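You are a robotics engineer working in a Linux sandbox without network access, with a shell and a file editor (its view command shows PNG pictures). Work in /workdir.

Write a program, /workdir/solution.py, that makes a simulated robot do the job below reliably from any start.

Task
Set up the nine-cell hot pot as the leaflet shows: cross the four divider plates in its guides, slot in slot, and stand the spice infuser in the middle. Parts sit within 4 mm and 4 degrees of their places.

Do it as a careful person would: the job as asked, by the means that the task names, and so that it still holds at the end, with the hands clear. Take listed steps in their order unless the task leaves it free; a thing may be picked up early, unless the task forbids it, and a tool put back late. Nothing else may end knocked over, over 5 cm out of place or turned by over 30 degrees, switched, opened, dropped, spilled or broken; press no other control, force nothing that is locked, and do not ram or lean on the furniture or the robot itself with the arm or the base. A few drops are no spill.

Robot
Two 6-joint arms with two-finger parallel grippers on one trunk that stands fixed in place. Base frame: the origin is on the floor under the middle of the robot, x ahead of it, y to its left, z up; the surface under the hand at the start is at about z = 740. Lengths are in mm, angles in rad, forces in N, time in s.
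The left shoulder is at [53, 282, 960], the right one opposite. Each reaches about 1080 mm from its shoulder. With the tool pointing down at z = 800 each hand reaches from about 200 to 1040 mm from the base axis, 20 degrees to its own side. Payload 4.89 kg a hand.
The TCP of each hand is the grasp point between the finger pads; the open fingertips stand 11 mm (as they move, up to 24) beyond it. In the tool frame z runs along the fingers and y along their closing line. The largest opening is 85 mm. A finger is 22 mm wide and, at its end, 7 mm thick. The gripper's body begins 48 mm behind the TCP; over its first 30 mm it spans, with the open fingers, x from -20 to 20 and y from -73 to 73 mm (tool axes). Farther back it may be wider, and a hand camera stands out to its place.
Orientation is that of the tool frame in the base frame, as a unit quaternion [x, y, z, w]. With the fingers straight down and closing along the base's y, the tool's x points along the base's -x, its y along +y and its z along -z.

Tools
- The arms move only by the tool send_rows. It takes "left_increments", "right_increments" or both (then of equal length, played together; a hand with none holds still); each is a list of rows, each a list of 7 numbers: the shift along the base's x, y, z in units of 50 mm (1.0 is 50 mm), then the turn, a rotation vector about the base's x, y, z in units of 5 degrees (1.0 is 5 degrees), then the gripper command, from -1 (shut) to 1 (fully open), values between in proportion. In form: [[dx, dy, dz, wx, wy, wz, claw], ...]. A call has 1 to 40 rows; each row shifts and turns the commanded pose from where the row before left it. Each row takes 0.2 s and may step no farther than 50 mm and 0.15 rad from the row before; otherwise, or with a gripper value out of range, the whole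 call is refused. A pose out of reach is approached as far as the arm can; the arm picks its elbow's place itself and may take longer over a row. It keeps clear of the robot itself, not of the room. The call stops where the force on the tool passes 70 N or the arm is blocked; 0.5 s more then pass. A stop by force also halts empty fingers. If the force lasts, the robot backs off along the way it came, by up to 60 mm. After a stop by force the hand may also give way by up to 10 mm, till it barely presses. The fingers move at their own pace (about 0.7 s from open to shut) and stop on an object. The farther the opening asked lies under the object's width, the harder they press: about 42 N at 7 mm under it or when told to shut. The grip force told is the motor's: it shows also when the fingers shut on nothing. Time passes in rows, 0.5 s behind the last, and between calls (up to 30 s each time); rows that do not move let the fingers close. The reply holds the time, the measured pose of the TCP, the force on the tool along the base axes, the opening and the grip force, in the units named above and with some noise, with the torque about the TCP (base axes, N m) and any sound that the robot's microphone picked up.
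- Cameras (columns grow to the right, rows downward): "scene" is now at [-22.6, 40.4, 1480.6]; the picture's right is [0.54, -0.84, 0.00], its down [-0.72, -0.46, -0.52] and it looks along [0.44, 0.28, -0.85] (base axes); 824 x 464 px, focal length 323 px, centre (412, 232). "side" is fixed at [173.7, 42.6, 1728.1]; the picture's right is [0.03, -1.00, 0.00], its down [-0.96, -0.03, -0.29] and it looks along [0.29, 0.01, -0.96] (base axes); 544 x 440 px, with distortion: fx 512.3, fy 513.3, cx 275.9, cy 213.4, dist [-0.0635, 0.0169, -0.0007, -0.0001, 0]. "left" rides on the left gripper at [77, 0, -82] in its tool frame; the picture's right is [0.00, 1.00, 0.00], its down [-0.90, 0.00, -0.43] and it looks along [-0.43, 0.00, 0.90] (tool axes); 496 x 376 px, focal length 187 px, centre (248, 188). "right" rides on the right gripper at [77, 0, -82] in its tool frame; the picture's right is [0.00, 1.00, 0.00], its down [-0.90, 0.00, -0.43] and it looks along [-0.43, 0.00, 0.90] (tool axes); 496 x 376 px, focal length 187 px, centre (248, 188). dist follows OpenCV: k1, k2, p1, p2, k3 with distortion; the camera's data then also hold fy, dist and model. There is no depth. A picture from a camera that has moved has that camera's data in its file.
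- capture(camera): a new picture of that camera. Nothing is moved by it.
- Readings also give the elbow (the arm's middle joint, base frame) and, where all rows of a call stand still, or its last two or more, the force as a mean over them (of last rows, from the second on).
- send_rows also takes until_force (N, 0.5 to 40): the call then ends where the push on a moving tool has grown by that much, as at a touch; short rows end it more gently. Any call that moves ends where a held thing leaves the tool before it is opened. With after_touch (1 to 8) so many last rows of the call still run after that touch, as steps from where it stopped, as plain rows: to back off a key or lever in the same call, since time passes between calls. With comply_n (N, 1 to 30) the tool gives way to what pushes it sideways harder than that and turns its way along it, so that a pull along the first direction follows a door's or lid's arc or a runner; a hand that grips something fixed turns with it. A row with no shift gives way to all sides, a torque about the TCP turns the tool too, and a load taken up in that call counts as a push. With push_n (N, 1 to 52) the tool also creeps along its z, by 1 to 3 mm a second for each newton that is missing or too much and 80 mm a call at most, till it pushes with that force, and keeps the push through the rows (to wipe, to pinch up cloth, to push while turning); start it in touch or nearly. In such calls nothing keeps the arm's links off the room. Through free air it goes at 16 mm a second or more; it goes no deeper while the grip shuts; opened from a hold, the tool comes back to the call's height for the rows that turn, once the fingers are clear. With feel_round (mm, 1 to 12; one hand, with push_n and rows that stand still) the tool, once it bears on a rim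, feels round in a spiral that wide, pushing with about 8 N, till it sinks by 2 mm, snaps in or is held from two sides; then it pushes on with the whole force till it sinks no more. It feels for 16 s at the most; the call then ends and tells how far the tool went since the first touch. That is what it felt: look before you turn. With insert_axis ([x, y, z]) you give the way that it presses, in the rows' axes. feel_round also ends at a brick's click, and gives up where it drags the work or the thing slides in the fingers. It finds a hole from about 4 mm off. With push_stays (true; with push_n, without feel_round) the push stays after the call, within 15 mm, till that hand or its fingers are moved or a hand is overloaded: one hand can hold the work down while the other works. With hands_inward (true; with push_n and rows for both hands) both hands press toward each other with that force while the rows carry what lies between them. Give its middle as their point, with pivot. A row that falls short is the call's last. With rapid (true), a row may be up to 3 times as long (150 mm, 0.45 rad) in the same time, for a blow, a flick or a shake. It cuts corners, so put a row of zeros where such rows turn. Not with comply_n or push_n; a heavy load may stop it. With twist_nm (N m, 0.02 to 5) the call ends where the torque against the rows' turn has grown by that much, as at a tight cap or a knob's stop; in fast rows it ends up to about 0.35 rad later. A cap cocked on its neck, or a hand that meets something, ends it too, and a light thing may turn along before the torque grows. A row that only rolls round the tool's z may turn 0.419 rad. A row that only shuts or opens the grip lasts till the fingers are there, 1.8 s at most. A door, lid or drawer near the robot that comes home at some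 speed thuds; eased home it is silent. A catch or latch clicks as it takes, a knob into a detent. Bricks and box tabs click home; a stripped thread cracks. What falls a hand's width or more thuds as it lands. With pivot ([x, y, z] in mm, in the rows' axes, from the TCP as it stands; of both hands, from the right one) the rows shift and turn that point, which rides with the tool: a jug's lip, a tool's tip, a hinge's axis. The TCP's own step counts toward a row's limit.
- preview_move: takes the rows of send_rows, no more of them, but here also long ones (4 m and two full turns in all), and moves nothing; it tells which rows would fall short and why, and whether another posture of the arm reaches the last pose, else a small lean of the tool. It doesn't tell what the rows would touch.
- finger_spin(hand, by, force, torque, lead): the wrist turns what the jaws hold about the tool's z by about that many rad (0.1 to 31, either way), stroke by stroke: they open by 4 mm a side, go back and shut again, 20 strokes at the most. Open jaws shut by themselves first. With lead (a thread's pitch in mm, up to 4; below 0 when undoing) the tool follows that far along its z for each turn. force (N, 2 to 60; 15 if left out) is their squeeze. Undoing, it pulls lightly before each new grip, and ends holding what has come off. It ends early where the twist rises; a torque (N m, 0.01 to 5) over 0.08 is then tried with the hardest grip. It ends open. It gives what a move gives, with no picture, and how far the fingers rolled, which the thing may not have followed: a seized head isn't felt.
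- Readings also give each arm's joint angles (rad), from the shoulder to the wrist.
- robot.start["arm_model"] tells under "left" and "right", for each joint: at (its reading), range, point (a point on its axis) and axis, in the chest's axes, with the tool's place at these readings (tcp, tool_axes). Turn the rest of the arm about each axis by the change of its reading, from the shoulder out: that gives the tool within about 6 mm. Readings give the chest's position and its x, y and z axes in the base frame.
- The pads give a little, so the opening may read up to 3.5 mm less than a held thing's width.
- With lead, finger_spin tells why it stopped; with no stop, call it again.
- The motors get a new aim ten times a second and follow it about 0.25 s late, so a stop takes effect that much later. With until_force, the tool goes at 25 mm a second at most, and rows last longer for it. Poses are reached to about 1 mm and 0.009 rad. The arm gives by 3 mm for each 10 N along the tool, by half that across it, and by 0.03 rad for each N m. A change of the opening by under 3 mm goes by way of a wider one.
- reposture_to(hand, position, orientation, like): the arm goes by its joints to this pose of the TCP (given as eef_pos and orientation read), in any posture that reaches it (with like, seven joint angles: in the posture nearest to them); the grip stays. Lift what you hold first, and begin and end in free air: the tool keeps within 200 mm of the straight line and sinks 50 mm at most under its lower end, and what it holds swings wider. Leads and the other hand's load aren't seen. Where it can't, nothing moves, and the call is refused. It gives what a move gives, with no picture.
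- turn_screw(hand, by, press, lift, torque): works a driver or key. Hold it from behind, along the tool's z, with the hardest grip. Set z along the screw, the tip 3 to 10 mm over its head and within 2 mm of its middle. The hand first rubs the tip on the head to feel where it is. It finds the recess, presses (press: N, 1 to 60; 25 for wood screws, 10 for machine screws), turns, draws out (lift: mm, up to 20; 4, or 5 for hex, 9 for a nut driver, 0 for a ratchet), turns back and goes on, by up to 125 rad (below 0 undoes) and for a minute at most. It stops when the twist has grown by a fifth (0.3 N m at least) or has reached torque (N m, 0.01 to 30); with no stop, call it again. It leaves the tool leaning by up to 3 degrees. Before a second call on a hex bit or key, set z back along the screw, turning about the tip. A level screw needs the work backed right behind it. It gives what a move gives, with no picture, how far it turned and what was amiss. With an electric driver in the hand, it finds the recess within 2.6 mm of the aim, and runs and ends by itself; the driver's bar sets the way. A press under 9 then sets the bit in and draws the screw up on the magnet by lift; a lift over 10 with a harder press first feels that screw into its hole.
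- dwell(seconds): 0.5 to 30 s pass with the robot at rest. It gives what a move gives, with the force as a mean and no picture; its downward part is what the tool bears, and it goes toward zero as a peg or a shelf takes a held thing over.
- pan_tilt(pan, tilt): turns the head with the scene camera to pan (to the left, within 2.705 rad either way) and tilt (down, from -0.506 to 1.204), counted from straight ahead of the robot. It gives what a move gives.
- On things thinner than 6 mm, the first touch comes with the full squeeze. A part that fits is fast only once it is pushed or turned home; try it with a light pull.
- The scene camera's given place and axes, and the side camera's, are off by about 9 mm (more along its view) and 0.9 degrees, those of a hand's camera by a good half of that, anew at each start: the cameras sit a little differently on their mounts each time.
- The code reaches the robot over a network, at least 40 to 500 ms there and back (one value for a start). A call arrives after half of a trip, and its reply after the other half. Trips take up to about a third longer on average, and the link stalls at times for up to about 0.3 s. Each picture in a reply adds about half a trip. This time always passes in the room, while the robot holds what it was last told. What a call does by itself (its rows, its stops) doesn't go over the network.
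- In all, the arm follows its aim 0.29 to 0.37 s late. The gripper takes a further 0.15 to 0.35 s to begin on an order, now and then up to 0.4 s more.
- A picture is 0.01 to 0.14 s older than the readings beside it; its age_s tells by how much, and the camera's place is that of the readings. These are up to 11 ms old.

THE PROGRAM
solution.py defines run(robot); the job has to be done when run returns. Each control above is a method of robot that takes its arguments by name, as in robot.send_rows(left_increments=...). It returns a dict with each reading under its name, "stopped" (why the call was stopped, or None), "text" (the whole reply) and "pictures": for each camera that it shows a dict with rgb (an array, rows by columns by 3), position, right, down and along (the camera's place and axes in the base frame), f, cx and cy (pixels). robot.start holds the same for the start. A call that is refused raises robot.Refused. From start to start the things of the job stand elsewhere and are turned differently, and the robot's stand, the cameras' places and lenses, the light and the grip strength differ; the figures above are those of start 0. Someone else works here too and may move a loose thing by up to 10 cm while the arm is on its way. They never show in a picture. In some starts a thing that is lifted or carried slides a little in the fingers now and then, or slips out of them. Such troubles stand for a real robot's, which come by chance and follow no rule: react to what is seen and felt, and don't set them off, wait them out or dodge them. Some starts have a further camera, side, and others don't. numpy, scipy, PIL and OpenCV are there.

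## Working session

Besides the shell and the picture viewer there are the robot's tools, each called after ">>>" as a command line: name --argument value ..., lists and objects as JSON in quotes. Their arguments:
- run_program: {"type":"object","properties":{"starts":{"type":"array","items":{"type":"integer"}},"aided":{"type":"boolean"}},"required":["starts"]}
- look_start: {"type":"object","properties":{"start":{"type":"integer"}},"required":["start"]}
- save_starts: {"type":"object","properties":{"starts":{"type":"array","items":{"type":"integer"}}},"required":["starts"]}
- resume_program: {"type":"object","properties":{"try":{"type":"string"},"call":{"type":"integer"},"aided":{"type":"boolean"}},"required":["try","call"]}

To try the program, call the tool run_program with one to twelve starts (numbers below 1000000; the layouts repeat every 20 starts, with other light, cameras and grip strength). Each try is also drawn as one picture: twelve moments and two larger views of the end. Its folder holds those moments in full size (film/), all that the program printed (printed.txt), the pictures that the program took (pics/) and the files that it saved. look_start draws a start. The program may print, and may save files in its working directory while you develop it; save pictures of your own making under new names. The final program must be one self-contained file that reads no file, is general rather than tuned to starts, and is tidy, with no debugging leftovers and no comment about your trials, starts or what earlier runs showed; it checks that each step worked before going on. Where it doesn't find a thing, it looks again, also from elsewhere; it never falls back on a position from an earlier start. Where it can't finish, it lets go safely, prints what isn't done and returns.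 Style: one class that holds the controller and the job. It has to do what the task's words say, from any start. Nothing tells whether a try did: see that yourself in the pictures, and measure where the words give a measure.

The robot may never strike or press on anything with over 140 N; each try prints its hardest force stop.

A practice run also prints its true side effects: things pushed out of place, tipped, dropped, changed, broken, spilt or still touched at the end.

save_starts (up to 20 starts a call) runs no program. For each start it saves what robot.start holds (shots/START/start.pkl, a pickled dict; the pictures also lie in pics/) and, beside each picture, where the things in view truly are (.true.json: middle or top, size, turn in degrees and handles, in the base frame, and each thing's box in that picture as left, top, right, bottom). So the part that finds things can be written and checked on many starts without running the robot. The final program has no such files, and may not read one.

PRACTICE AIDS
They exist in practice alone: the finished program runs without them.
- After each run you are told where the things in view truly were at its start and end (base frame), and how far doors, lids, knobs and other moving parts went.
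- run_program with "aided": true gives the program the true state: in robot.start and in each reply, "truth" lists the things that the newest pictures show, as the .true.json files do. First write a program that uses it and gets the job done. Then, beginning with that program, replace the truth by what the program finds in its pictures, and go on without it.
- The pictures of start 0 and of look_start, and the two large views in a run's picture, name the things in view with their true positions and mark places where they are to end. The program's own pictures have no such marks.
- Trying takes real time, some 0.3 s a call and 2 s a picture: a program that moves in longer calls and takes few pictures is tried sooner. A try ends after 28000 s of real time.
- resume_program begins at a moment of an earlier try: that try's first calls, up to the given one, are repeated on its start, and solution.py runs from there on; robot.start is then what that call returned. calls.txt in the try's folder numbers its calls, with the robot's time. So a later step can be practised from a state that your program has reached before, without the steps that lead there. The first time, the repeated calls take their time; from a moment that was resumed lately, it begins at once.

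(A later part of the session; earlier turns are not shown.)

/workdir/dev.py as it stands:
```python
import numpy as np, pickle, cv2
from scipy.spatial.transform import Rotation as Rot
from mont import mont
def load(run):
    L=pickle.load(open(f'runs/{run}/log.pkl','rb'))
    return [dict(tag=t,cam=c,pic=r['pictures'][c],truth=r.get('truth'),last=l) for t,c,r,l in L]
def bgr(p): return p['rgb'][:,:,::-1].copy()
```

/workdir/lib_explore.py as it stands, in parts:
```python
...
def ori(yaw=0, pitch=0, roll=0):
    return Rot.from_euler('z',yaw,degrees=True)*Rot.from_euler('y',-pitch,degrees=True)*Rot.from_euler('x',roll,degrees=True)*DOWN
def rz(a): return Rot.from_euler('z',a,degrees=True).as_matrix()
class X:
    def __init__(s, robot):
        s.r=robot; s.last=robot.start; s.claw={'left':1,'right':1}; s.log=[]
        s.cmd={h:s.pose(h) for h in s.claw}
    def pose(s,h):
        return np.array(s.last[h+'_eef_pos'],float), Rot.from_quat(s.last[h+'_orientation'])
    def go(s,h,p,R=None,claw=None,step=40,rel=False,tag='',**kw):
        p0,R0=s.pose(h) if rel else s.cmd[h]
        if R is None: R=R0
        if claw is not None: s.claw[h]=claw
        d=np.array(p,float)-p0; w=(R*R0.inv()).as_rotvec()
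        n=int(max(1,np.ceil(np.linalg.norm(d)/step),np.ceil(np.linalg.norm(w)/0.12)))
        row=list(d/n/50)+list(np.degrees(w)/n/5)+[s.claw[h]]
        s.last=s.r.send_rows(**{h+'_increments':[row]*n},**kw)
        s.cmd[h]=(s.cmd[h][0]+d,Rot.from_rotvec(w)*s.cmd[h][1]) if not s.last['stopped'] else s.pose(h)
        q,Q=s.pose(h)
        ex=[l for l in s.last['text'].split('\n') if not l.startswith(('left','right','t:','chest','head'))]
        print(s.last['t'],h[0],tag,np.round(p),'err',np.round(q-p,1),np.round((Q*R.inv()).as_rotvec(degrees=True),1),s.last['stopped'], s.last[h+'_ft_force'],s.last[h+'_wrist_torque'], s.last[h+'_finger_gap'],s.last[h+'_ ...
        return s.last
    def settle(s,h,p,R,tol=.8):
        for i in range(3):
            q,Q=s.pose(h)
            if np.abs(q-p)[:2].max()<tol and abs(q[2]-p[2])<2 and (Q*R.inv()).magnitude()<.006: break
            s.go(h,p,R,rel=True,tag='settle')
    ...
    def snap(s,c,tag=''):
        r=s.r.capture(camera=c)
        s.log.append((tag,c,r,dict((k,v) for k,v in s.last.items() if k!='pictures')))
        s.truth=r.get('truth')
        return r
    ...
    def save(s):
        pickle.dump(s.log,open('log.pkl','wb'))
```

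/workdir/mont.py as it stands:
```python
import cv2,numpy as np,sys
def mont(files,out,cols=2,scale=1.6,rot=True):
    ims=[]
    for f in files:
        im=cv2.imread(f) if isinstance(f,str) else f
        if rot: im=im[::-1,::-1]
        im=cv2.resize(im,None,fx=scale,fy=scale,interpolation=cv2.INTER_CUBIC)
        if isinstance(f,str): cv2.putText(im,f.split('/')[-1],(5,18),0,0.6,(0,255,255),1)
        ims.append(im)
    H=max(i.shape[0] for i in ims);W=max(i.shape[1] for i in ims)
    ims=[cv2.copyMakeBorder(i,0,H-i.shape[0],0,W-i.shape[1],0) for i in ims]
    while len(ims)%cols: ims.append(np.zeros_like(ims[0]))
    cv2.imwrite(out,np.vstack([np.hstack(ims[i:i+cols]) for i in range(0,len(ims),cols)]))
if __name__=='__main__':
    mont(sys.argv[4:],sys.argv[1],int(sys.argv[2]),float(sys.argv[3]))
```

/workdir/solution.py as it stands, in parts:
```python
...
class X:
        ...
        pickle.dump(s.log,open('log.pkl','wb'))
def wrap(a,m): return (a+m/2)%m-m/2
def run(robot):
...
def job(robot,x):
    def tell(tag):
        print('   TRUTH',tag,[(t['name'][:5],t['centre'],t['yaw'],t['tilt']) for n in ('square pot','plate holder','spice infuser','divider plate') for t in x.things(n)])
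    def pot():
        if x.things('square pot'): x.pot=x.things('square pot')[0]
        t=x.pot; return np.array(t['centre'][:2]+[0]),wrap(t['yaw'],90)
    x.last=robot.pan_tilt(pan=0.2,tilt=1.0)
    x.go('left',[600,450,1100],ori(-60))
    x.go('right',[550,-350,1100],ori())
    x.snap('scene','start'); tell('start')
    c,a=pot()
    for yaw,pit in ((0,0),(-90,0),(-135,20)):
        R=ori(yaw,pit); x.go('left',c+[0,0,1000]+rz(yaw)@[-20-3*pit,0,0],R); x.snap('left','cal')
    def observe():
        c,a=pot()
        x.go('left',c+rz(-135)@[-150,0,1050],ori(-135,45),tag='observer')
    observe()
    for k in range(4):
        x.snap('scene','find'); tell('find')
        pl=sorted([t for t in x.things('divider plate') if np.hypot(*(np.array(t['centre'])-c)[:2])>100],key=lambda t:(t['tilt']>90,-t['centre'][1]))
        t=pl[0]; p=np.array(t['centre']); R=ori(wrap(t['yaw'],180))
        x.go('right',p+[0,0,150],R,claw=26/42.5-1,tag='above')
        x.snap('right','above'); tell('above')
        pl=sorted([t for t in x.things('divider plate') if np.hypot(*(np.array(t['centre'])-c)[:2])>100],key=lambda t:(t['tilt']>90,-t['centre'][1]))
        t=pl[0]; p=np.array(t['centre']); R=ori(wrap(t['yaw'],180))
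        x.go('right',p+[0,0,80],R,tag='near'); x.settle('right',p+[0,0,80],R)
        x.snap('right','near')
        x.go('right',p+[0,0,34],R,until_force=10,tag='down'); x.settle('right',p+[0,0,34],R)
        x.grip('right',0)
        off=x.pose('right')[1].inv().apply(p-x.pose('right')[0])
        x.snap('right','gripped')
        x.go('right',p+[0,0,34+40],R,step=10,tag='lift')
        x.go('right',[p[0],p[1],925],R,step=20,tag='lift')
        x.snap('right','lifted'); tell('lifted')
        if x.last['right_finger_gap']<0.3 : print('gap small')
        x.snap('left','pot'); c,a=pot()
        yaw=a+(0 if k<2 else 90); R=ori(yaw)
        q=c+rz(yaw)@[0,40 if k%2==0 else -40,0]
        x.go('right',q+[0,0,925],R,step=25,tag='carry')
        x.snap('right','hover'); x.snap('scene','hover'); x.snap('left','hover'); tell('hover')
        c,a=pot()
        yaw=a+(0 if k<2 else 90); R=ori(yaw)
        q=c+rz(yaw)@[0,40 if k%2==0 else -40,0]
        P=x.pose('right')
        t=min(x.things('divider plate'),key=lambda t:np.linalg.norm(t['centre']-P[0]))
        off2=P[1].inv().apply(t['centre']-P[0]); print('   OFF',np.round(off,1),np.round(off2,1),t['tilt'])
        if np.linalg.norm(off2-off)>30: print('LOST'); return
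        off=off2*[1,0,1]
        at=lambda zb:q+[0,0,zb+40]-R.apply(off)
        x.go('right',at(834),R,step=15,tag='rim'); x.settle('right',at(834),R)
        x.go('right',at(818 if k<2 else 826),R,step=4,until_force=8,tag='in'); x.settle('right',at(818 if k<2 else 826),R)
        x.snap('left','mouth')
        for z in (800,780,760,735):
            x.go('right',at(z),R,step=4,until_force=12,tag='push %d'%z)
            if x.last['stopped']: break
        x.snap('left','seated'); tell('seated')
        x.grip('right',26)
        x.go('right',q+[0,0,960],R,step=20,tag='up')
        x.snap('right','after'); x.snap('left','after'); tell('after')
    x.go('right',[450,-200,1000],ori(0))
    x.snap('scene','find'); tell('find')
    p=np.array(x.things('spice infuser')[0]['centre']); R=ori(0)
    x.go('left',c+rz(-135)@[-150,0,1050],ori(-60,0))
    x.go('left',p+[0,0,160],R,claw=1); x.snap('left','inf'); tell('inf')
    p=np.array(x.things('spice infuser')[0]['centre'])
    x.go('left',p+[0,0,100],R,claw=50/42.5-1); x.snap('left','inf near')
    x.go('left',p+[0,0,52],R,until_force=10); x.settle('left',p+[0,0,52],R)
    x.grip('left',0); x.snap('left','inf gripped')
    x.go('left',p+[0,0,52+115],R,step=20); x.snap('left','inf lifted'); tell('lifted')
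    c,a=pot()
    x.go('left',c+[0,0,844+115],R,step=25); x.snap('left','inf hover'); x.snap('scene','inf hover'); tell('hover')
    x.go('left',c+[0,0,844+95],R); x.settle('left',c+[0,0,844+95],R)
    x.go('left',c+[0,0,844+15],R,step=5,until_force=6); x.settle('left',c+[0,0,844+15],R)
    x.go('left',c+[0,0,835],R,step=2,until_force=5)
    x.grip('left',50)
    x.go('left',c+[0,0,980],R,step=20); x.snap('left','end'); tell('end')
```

>>> run_program --starts '[0]' --aided true

```text
start 0: the program ran to its end; ended at 270 s after 187 calls; force stops 0; side effects: none; picture: runs/006_start0/film.png
truly, at the start (base frame, mm): square pot middle [419.0, 160.0, 785.0], turned -91.0 degrees; divider plate middle [422.0, -37.0, 792.0], turned -4.0 degrees; divider plate middle [419.0, -73.0, 792.0], turned -4.0 degrees; divider plate middle [416.0, -109.0, 792.0], turned -4.0 degrees; divider plate middle [414.0, -145.0, 792.0], turned -4.0 degrees; spice infuser middle [375.0, 374.0, 792.0], turned -179.0 degrees; leaflet middle [729.0, 117.0, 873.0], turned -76.0 degrees; test key middle [442.0, -490.0, 811.0], slid to -0.0 (shut 0.0, open 3.0); plate holder middle [418.0, -89.0, 758.0], turned -94.0 degrees; leaflet middle [785.0, -520.0, 873.0], turned -90.0 degrees
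truly, at the end (base frame, mm): square pot middle [419.0, 160.0, 785.0], turned -91.0 degrees; divider plate middle [419.0, 200.0, 784.0], turned -1.0 degrees; divider plate middle [419.0, 120.0, 784.0], turned -1.0 degrees; divider plate middle [379.0, 161.0, 784.0], turned 89.0 degrees; divider plate middle [459.0, 159.0, 784.0], turned 89.0 degrees; spice infuser middle [419.0, 159.0, 796.0], turned -178.0 degrees; plate holder middle [418.0, -94.0, 758.0], turned -94.0 degrees; leaflet middle [729.0, 117.0, 873.0], turned -76.0 degrees; test key middle [442.0, -490.0, 811.0], slid to -0.0 (shut 0.0, open 3.0)
truly, parts that move: test key slides from 0 (shut) to 3 (open) mm: -0 at the start, -0 to -0 on the way, -0 at the end
, -0.01] 22.1 41.2 []
248.3 l  [375. 374. 959.] err [ 0.  -0.8  0.8] [ 0.   0.1 -0.3] None [0.3, 0.5, -2.1] [-0.01, -0.02, 0.01] 22.1 41.7 []
   TRUTH lifted [('squar', [419.0, 160.0, 785.0], -91.0, 0), ('plate', [418.0, -94.0, 758.0], -94.0, 0), ('spice', [375.0, 373.0, 908.0], -179.0, 0), ('divid', [419.0, 200.0, 784.0], -1.0, 0), ('divid', [419.0, 120.0, 784.0], -1.0, 0), ('divid', [379.0, 161.0, 784.0], 89.0, 180), ('divid', [459.0, 159.0, 784.0], 89.0, 180)]
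251.7 l  [419. 160. 959.] err [ 0.5 -1.6  0.4] [ 0.   0.  -0.3] None [-0.3, -0.7, -1.7] [-0.04, -0.04, 0.03] 22.1 41.5 []
   TRUTH hover [('squar', [419.0, 160.0, 785.0], -91.0, 0), ('plate', [418.0, -94.0, 758.0], -94.0, 0), ('spice', [420.0, 159.0, 908.0], -179.0, 0), ('divid', [419.0, 200.0, 784.0], -1.0, 0), ('divid', [419.0, 120.0, 784.0], -1.0, 0), ('divid', [379.0, 161.0, 784.0], 89.0, 180), ('divid', [459.0, 159.0, 784.0], 89.0, 180)]
254.1 l  [419. 160. 939.] err [-0.8 -0.3 -0.3] [ 0.   0.  -0.3] None [0.3, 0.0, -2.0] [-0.02, 0.02, 0.0] 22.1 42.2 []
255.3 l settle [419. 160. 939.] err [0.2 0.  0.9] [0.  0.1 0.2] None [0.2, 0.9, -1.8] [-0.01, 0.0, -0.03] 22.1 42.1 []
259.7 l  [419. 160. 859.] err [-1.4  0.1  1.2] [0.  0.1 0.2] None [-0.4, 0.8, -1.2] [0.01, -0.01, -0.03] 22.1 42.0 []
260.9 l settle [419. 160. 859.] err [0.7 0.4 0. ] [ 0.   0.1 -0.3] None [-0.1, 0.1, -3.2] [0.01, -0.03, 0.0] 22.1 41.0 []
262.1 l settle [419. 160. 859.] err [-0.5  0.2 -0.3] [0.  0.1 0.2] None [0.4, -0.5, -1.7] [-0.01, 0.01, 0.0] 22.1 42.1 []
264.6 l  [419. 160. 835.] err [ 0.  -1.2 12.8] [0.  0.  0.2] stopped in row 8 (left hand): the force on the tool changed by as much as was asked; the commanded pose now lies on the row's line, as far along as the tool got [-0.6, -0.9, -0.3] [0.01, -0.01, 0.02] 22.1 41.5 ["stopped in row 8 (left hand): the force on the tool changed by as much as was asked; the commanded pose now lies on the row's line, as far along as the tool got"]
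266.4 l grip [419. 159. 848.] err [0. 0. 0.] [0. 0. 0.] None [0.5, 0.6, 0.6] [0.02, 0.02, -0.03] 50.4 0.1 []
268.8 l  [419. 160. 980.] err [-0.2  1.7  1.6] [-0.1  0.2 -0.3] None [0.7, 0.2, -0.4] [-0.01, -0.02, 0.0] 50.4 0.1 []
   TRUTH end [('squar', [419.0, 160.0, 785.0], -91.0, 0), ('plate', [418.0, -94.0, 758.0], -94.0, 0), ('spice', [419.0, 159.0, 796.0], -178.0, 0), ('divid', [419.0, 200.0, 784.0], -1.0, 0), ('divid', [419.0, 120.0, 784.0], -1.0, 0), ('divid', [379.0, 161.0, 784.0], 89.0, 180), ('divid', [459.0, 159.0, 784.0], 89.0, 180)]
```

```bash
cd /workdir; grep -v TRUTH $(ls -d runs/* | tail -1)/printed.txt | cut -c1-200 | sed -n 7,62p
```

```text
23.8 r above [422. -37. 942.] err [-3.7  0.8 -1.4] [-0.4 -0.2  0.3] None [-0.6, -0.4, -0.2] [-0.03, -0.01, 0.0] 25.6 0.0 []
25.8 r near [422. -37. 872.] err [-1.9 -2.4  0.1] [-0.2 -0.2  0.3] None [0.0, -0.4, 0.3] [0.02, -0.01, -0.01] 25.6 0.0 []
27.0 r settle [422. -37. 872.] err [0.5 1.2 0.1] [ 0.2  0.3 -0.4] None [-0.3, -0.1, 0.4] [0.0, -0.04, -0.02] 25.6 0.1 []
28.2 r settle [422. -37. 872.] err [-0.3  0.   0.4] [-0.1 -0.3  0.3] None [-0.1, 0.4, 0.1] [0.0, -0.04, 0.02] 25.6 0.1 []
29.4 r settle [422. -37. 872.] err [0.4 1.2 0.1] [ 0.2  0.3 -0.4] None [-0.5, 0.8, -0.3] [0.03, 0.03, 0.02] 25.6 0.0 []
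32.8 r down [422. -37. 826.] err [-1.6 -0.1  1.9] [ 0.2  0.3 -0.2] None [0.3, 0.4, 0.1] [0.0, -0.04, -0.02] 25.6 0.0 []
34.0 r settle [422. -37. 826.] err [1.8 0.6 0.1] [-0.2 -0.3  0.3] None [0.1, 0.2, -0.5] [0.01, 0.01, 0.04] 25.6 0.0 []
35.2 r settle [422. -37. 826.] err [-0.6 -0.2  0. ] [-0.1 -0.2 -0.4] None [0.0, 1.0, 0.4] [-0.02, -0.02, 0.02] 25.6 0.1 []
36.4 r settle [422. -37. 826.] err [ 0.7  0.3 -1.1] [0.2 0.5 0.3] None [0.5, -1.2, 0.1] [-0.01, 0.04, 0.02] 25.6 0.0 []
38.2 r grip [422. -37. 824.] err [0.2 1.  0.9] [ 0.3  0.1 -0.3] None [0.8, 2.2, -1.0] [0.13, 0.02, -0.15] 1.9 35.8 []
40.9 r lift [422. -37. 866.] err [-0.9  0.4  1.4] [ 0.   0.1 -0. ] None [0.1, -0.9, -2.8] [-0.03, 0.0, 0.0] 1.9 35.9 []
42.5 r lift [422. -37. 925.] err [ 1.3  0.9 -0.9] [-0.1  0.2 -0. ] None [0.3, -0.3, -2.9] [0.03, 0.01, 0.01] 1.9 36.4 []
46.6 r carry [420. 200. 925.] err [-1.1  2.4 -0.8] [ 0.1 -0.  -0.1] None [0.8, -0.1, -2.8] [0.0, 0.0, -0.01] 1.9 35.7 []
   OFF [ 0.3 -1.  32.9] [ 0.6 -0.5 33.2] 1
49.9 r rim [420. 200. 907.] err [0.3 2.8 0.4] [ 0.2 -0.1 -0.1] None [0.3, -0.2, -2.5] [0.0, 0.0, -0.03] 1.9 35.9 []
51.1 r settle [420. 200. 907.] err [-0.8 -0.5  0.4] [-0.5  0.3  0.4] None [-0.3, 0.7, -2.6] [-0.02, -0.01, 0.01] 1.9 36.1 []
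52.2 r settle [420. 200. 907.] err [ 0.6 -0.4  0.6] [ 0.2 -0.2 -0.3] None [-0.7, -0.1, -2.9] [-0.02, 0.01, 0.0] 1.9 36.4 []
53.4 r settle [420. 200. 907.] err [-0.3 -0.7 -0.5] [ 0.2 -0.2 -0.3] None [0.1, 0.4, -2.3] [0.01, -0.03, -0.02] 1.9 36.1 []
55.2 r in [420. 200. 891.] err [-0.5  0.6  0.8] [ 0.3 -0.2 -0.3] None [0.4, -0.5, -2.6] [0.0, -0.04, -0.03] 1.9 36.1 []
56.4 r settle [420. 200. 891.] err [-0.1 -0.5 -0.8] [-0.3  0.2  0.3] None [-0.6, 0.4, -3.0] [-0.01, 0.0, 0.02] 1.9 36.2 []
57.6 r settle [420. 200. 891.] err [ 0.  -0.4  0.2] [-0.3  0.2  0.3] None [-0.3, 0.2, -3.0] [0.0, -0.02, 0.01] 1.9 36.0 []
58.8 r settle [420. 200. 891.] err [ 0.6  0.8 -0.7] [ 0.3 -0.2 -0.3] None [-0.2, 0.4, -3.3] [0.05, -0.03, -0.02] 1.9 35.9 []
61.4 r push 800 [420. 200. 873.] err [ 0.2 -0.1  0.2] [ 0.2 -0.1 -0. ] None [-0.7, 0.0, -3.1] [-0.01, -0.01, 0.04] 1.9 35.7 []
63.4 r push 780 [420. 200. 853.] err [ 0.3 -0.9  0.2] [ 0.3 -0.1 -0. ] None [-0.7, 0.5, -3.0] [0.04, 0.0, 0.1] 1.9 35.7 []
65.4 r push 760 [420. 200. 833.] err [0.4 0.  0.1] [ 0.2 -0.1 -0. ] None [0.2, -0.6, -3.7] [0.0, 0.02, 0.05] 1.9 36.0 []
67.8 r push 735 [420. 200. 808.] err [-0.6  0.1  8.8] [ 0.1  0.1 -0. ] stopped in row 7 (right hand): the force on the tool changed by as much as was asked; the commanded pose now lies on the row's li
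70.4 r grip [420. 200. 817.] err [-0.1  0.1  0.3] [ 0.1 -0.1  0.1] None [0.4, 0.2, -0.8] [0.03, -0.01, 0.02] 26.1 0.1 []
73.2 r up [420. 200. 960.] err [ 0.9  4.3 -0.4] [ 0.2 -0.   0.1] None [-0.7, 0.6, -0.4] [-0.01, 0.01, -0.01] 26.1 0.0 []
77.5 r above [419. -74. 942.] err [1.8 1.1 0.6] [-0.  -0.2  0.1] None [-0.4, 0.4, 0.2] [-0.04, -0.04, 0.0] 26.1 0.1 []
79.5 r near [419. -74. 872.] err [2.7 0.7 0.6] [-0.  -0.2 -0.1] None [-0.3, 0.1, -0.7] [-0.01, 0.0, 0.01] 26.1 0.0 []
80.7 r settle [419. -74. 872.] err [-0.6  0.1  0.6] [-0.1  0.2 -0.1] None [-0.3, 0.8, -0.3] [0.02, 0.03, 0.04] 26.1 0.1 []
84.1 r down [419. -74. 826.] err [ 2.  -0.1 -0.5] [-0.  -0.2 -0.1] None [-0.1, 0.2, 0.7] [0.04, 0.0, -0.06] 26.1 0.0 []
85.3 r settle [419. -74. 826.] err [-0.7  0.4 -0.4] [-0.1  0.3  0.4] None [0.0, -0.3, 1.0] [0.03, -0.02, -0.02] 26.1 0.0 []
86.5 r settle [419. -74. 826.] err [-0.3  0.6  0.7] [-0.  -0.2 -0.1] None [0.2, -0.5, 0.2] [0.01, -0.03, 0.0] 26.1 0.1 []
88.5 r grip [418. -74. 827.] err [ 0.9  1.2 -0.3] [ 0.1 -0.1  0.2] None [-0.9, 2.2, 0.0] [0.09, 0.0, 0.03] 1.9 36.1 []
90.9 r lift [419. -74. 866.] err [0.9 1.5 0.1] [-0.  -0.1 -0.1] None [0.2, 0.5, -3.2] [0.04, 0.01, 0.0] 1.9 35.8 []
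92.5 r lift [419. -74. 925.] err [1.  0.9 0.2] [-0.  -0.1 -0.1] None [0.0, 0.2, -2.1] [0.02, -0.05, -0.01] 1.9 36.2 []
96.3 r carry [418. 120. 925.] err [0.2 3.  1. ] [ 0.   0.1 -0. ] None [0.7, -0.1, -2.7] [-0.02, 0.0, 0.0] 1.9 35.9 []
   OFF [-0.3 -1.  34.6] [-0.6  0.  35. ] 0
99.5 r rim [418. 120. 909.] err [1.1 1.6 0.9] [ 0.   0.2 -0. ] None [0.5, 0.3, -2.8] [0.06, 0.02, -0.01] 1.9 35.9 []
100.7 r settle [418. 120. 909.] err [0.3 0.3 0.3] [ 0.1 -0.3 -0. ] None [0.3, -0.5, -3.0] [-0.04, -0.02, -0.06] 1.9 35.7 []
101.9 r settle [418. 120. 909.] err [-0.7  0.1 -0.8] [ 0.   0.2 -0.1] None [-0.4, 0.6, -3.0] [0.0, -0.01, 0.01] 1.9 35.9 []
103.6 r in [418. 120. 893.] err [1.5 0.6 0.5] [ 0.   0.2 -0.1] None [0.6, 0.1, -1.7] [0.03, 0.0, 0.01] 1.9 36.2 []
104.8 r settle [418. 120. 893.] err [-0.1  0.2  0.2] [ 0.1 -0.2 -0. ] None [-0.5, -0.1, -2.7] [0.0, 0.0, -0.02] 1.9 36.0 []
107.4 r push 800 [418. 120. 875.] err [1.  0.6 0.7] [-0.  -0.2  0.1] None [-0.7, -0.3, -3.5] [-0.07, 0.0, 0.08] 1.9 36.2 []
109.4 r push 780 [418. 120. 855.] err [0.4 0.9 1. ] [-0.1 -0.2  0.1] None [0.4, -2.3, -3.4] [-0.11, 0.04, 0.1] 1.9 35.7 []
111.4 r push 760 [418. 120. 835.] err [0.7 0.6 0.3] [-0.1 -0.2  0.1] None [0.4, -3.5, -2.7] [-0.13, 0.02, 0.15] 1.9 36.1 []
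113.8 r push 735 [418. 120. 810.] err [1.3 0.4 8.7] [-0.1 -0.3  0.1] stopped in row 7 (right hand): the force on the tool changed by as much as was asked; the commanded pose now lies on the row's line
116.5 r grip [419. 120. 819.] err [ 0.  -0.1  0.1] [ 0.2 -0.   0. ] None [-0.5, 0.4, 1.0] [0.01, -0.06, -0.01] 26.0 0.1 []
119.1 r up [418. 120. 960.] err [-0.8  3.4  2.1] [0.  0.2 0.1] None [-0.2, -0.5, 0.2] [0.02, 0.02, 0.0] 26.0 0.1 []
123.1 r above [ 416. -110.  942.] err [-2.5  2.   0.5] [ 0.4  0.3 -0. ] None [-0.8, 0.3, 0.6] [0.0, -0.01, -0.01] 26.0 0.0 []
125.1 r near [ 416. -110.  872.] err [-3.7  2.2 -0.8] [ 0.   0.3 -0. ] None [0.5, 0.6, -0.1] [0.01, -0.02, 0.02] 26.0 0.0 []
126.3 r settle [ 416. -110.  872.] err [ 1.   0.  -0.1] [ 0.2 -0.2 -0. ] None [0.4, -0.2, 0.3] [0.01, 0.0, 0.02] 26.0 0.1 []
127.5 r settle [ 416. -110.  872.] err [ 0.9  0.1 -0.2] [-0.5  0.1 -0. ] None [0.3, -0.2, -0.2] [-0.01, 0.01, -0.02] 26.0 0.1 []
128.7 r settle [ 416. -110.  872.] err [-0.3 -0.1 -0.1] [ 0.1  0.3 -0. ] None [-0.2, 0.5, 0.0] [-0.03, 0.0, 0.01] 26.0 0.1 []
132.3 r down [ 416. -110.  826.] err [-0.9  1.8  0.4] [ 0.   0.3 -0. ] None [-1.0, -0.4, 0.4] [-0.02, 0.03, 0.01] 26.0 0.1 []
```

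```bash
cd /workdir; python3 -c "
from dev import *
L=load('006_start0')
print([(i,v['tag'],v['cam']) for i,v in enumerate(L)])
print('truth' in L[10]['last'])
ix=lambda t,c:[i for i,v in enumerate(L) if v['tag']==t and v['cam']==c]
sel=[ix('near','right')[0],ix('lifted','right')[0],ix('hover','right')[0],ix('hover','left')[0],ix('mouth','left')[1],ix('hover','left')[2],ix('after','right')[3],ix('after','left')[3],ix('inf hover','left')[0]]
mont([bgr(L[i]['pic']) for i in sel],'tmp/a.png',3,1.2)
"; grep -A1 "push 735" runs/006_start0/printed.txt | sed 's/stopped in row.*got \[/ [/' | cut -c1-150
```

```text
[(0, 'start', 'scene'), (1, 'cal', 'left'), (2, 'cal', 'left'), (3, 'cal', 'left'), (4, 'find', 'scene'), (5, 'above', 'right'), (6, 'near', 'right'), (7, 'gripped', 'right'), (8, 'lifted', 'right'), (9, 'pot', 'left'), (10, 'hover', 'right'), (11, 'hover', 'scene'), (12, 'hover', 'left'), (13, 'mouth', 'left'), (14, 'seated', 'left'), (15, 'after', 'right'), (16, 'after', 'left'), (17, 'find', 'scene'), (18, 'above', 'right'), (19, 'near', 'right'), (20, 'gripped', 'right'), (21, 'lifted', 'right'), (22, 'pot', 'left'), (23, 'hover', 'right'), (24, 'hover', 'scene'), (25, 'hover', 'left'), (26, 'mouth', 'left'), (27, 'seated', 'left'), (28, 'after', 'right'), (29, 'after', 'left'), (30, 'find', 'scene'), (31, 'above', 'right'), (32, 'near', 'right'), (33, 'gripped', 'right'), (34, 'lifted', 'right'), (35, 'pot', 'left'), (36, 'hover', 'right'), (37, 'hover', 'scene'), (38, 'hover', 'left'), (39, 'mouth', 'left'), (40, 'seated', 'left'), (41, 'after', 'right'), (42, 'after', 'left'), (43, 'find', 'scene'), (44, 'above', 'right'), (45, 'near', 'right'), (46, 'gripped', 'right'), (47, 'lifted', 'right'), (48, 'pot', 'left'), (49, 'hover', 'right'), (50, 'hover', 'scene'),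 (51, 'hover', 'left'), (52, 'mouth', 'left'), (53, 'seated', 'left'), (54, 'after', 'right'), (55, 'after', 'left'), (56, 'find', 'scene'), (57, 'inf', 'left'), (58, 'inf near', 'left'), (59, 'inf gripped', 'left'), (60, 'inf lifted', 'left'), (61, 'inf hover', 'left'), (62, 'inf hover', 'scene'), (63, 'end', 'left')]
True
67.8 r push 735 [420. 200. 808.] err [-0.6  0.1  8.8] [ 0.1  0.1 -0. ]  [-0.3, -0.8, -3.1] [-0.02, 0.1, 0.09] 1.9 36.0 ["stopped in row 7 (right hand)
   TRUTH seated [('squar', [419.0, 160.0, 785.0], -91.0, 0), ('plate', [418.0, -90.0, 758.0], -94.0, 0), ('spice', [375.0, 374.0, 792.0], -179.0, 0), 
--
113.8 r push 735 [418. 120. 810.] err [1.3 0.4 8.7] [-0.1 -0.3  0.1]  [0.1, -4.1, -2.0] [-0.08, 0.08, 0.1] 1.9 35.9 ["stopped in row 7 (right hand): t
   TRUTH seated [('squar', [419.0, 160.0, 785.0], -91.0, 0), ('plate', [418.0, -90.0, 758.0], -94.0, 0), ('spice', [375.0, 374.0, 792.0], -179.0, 0), 
--
165.8 r push 735 [379. 161. 810.] err [0.2 0.8 8.7] [-0.2  0.1  0. ]  [-0.5, -0.1, -3.0] [0.05, -0.03, 0.09] 2.2 36.2 ["stopped in row 7 (right hand):
   TRUTH seated [('squar', [419.0, 160.0, 785.0], -91.0, 0), ('plate', [418.0, -91.0, 758.0], -94.0, 0), ('spice', [375.0, 374.0, 792.0], -179.0, 0), 
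--
217.2 r push 735 [459. 159. 809.] err [-0.5  0.1  9.2] [ 0.1 -0.1  0.1]  [1.0, -0.3, -2.0] [0.0, 0.01, 0.11] 2.1 35.9 ["stopped in row 7 (right hand):
   TRUTH seated [('squar', [419.0, 160.0, 785.0], -91.0, 0), ('plate', [418.0, -94.0, 758.0], -94.0, 0), ('spice', [375.0, 374.0, 792.0], -179.0, 0), 
```

View /workdir/tmp/a.png

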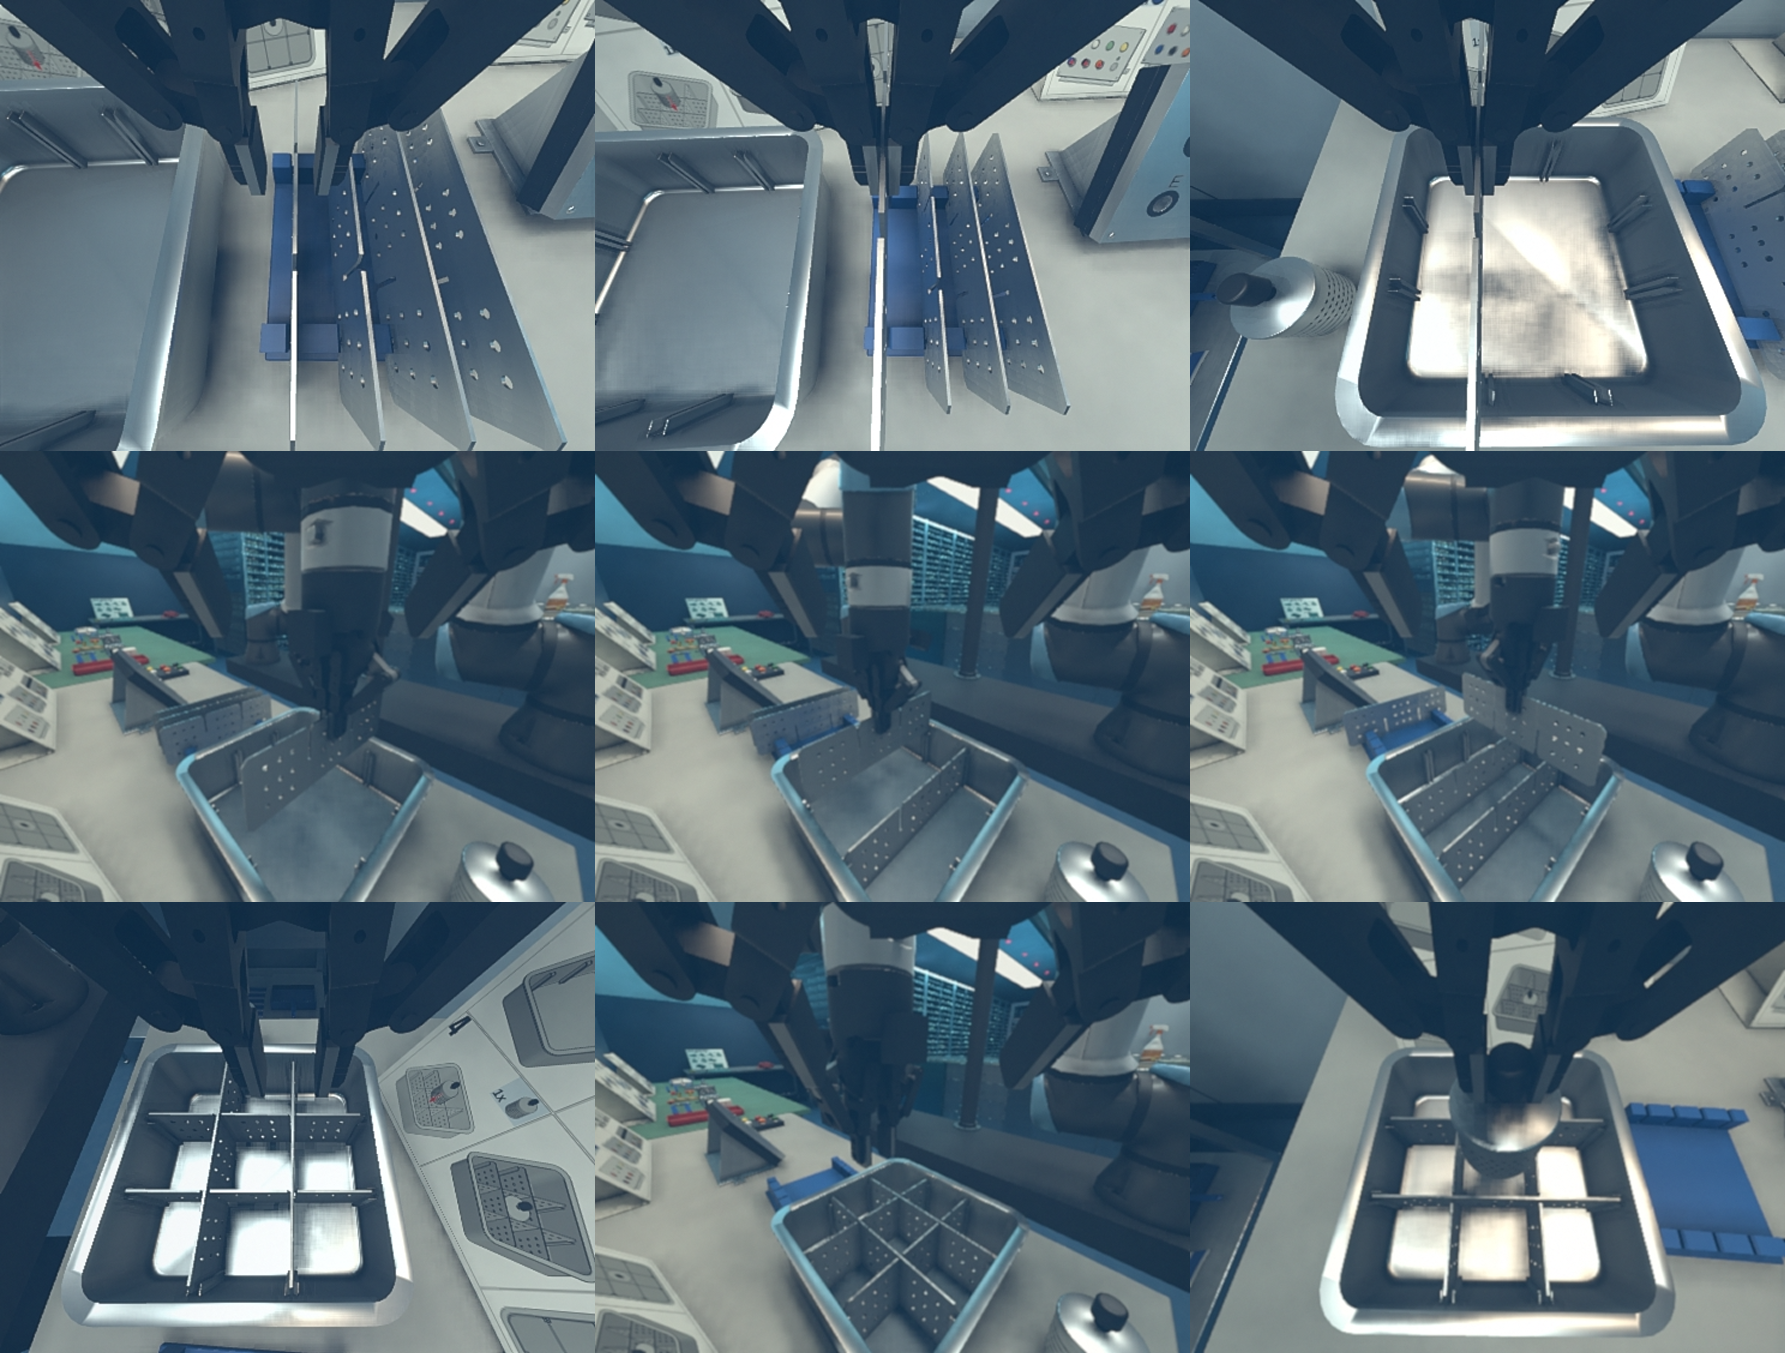

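```bash
cd /workdir; python3 - <<'EOF'
s=open('lib_explore.py').read()
s=s.replace("""        ex=[l for l in s.last['text'].split('\\n') if not l.startswith(('left','right','t:','chest','head'))]""","""        ex=[l[:150] for l in s.last['text'].split('\\n') if not l.startswith(('left','right','t:','chest','head')) and 'changed by as much' not in l]
        s.track(h)""")
s=s.replace("s.last['stopped'], s.last[h+'_ft_force']","bool(s.last['stopped']), s.last[h+'_ft_force']")
s=s.replace("    def settle(","""    def track(s,h):
        T=s.last.get('truth') or []; T=T['things'] if isinstance(T,dict) else T
        s.trace.append({k:v for k,v in s.last.items() if k!='pictures'})
        q,Q=s.pose(h)
        for t in T:
            if t['name'] in ('square pot','plate holder','spice infuser','divider plate'):
                off=Q.inv().apply(t['centre']-q)
                if s.claw[h]<-.9 and np.linalg.norm(off-[0,0,40])<30 and t['name'][0:2] in ('sp','di'):
                    if s.off is None or np.abs(off-s.off[0]).max()>2.2 or abs(t['tilt']-s.off[1])>2: print('   HELD',t['name'],np.round(off,1),t['yaw'],t['tilt']); s.off=(off,t['tilt'])
                elif t['name']!='divider plate':
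                    o=s.seen.get(t['name'])
                    if o is None or np.abs(np.array(o['centre'])-t['centre']).max()>4:
                        if o: print('   MOVED',t['name'],o['centre'],o['yaw'],t['centre'],t['yaw'],t['tilt'])
                        s.seen[t['name']]=t
        if s.claw[h]>-.9: s.off=None
    def settle(""")
s=s.replace("s.log=[]","s.log=[]; s.trace=[]; s.seen={}; s.off=None")
s=s.replace("        pickle.dump(s.log,open('log.pkl','wb'))","        pickle.dump(s.log,open('log.pkl','wb')); pickle.dump(s.trace,open('trace.pkl','wb'))")
s=s.replace("tol=.8","tol=1.2").replace("<.006","<.009").replace("range(3):\n            q,Q","range(2):\n            q,Q")
old=open('solution.py').read()
body=old[old.index('def wrap'):]
body=body.replace("""    for yaw,pit in ((0,0),(-90,0),(-135,20)):""","""    for yaw,pit in ((0,0),(90,0),(45,-25),(-60,10)):
        R=ori(yaw,pit); x.go('right',c+[0,0,960]+rz(yaw)@[0-2*pit,0,0],R); x.snap('right','cal')
    x.go('right',[450,-200,1050],ori())
    for yaw,pit in ((0,0),(-90,-25),(-135,20)):""")
body=body.replace("c+[0,0,1000]+rz(yaw)@[-20-3*pit,0,0]","c+[0,0,980]+rz(yaw)@[0-2*pit,0,0]")
body=body.replace("        x.snap('scene','find'); tell('find')\n        pl","        if k in (0,2): x.snap('scene','find'); tell('find')\n        else: x.go('right',lastp+[0,0,170],lastR); x.snap('right','hi')\n        pl")
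body=body.replace("        x.go('right',p+[0,0,80],R,tag='near'); x.settle('right',p+[0,0,80],R)\n        x.snap('right','near')","        lastp,lastR=p,R\n        x.go('right',p+[0,0,80],R,tag='near'); x.settle('right',p+[0,0,80],R)\n        x.snap('right','near')")
body=body.replace("        x.snap('right','gripped')\n","").replace("        x.snap('right','lifted'); tell('lifted')\n","").replace("x.snap('left','pot'); c,a=pot()","x.snap('left','lifted'); c,a=pot()").replace("x.snap('scene','hover'); ","")
body=body.replace("        x.snap('left','mouth')\n","").replace("        x.snap('left','seated'); tell('seated')\n","").replace("x.snap('left','after'); ","")
body=body.replace("for z in (800,780,760,735)","for z in (790,735)")
body=body.replace("print('LOST'); return","print('LOST'); x.snap('scene','lost'); tell('lost'); return")
body=body.replace("x.snap('left','inf gripped')","").replace("x.snap('scene','inf hover'); ","")
open('lib_explore.py','w').write(s)
open('solution.py','w').write(s+body)
open('aided_v1.py','w').write(s+body)
EOF
```

```text
(no output)
```

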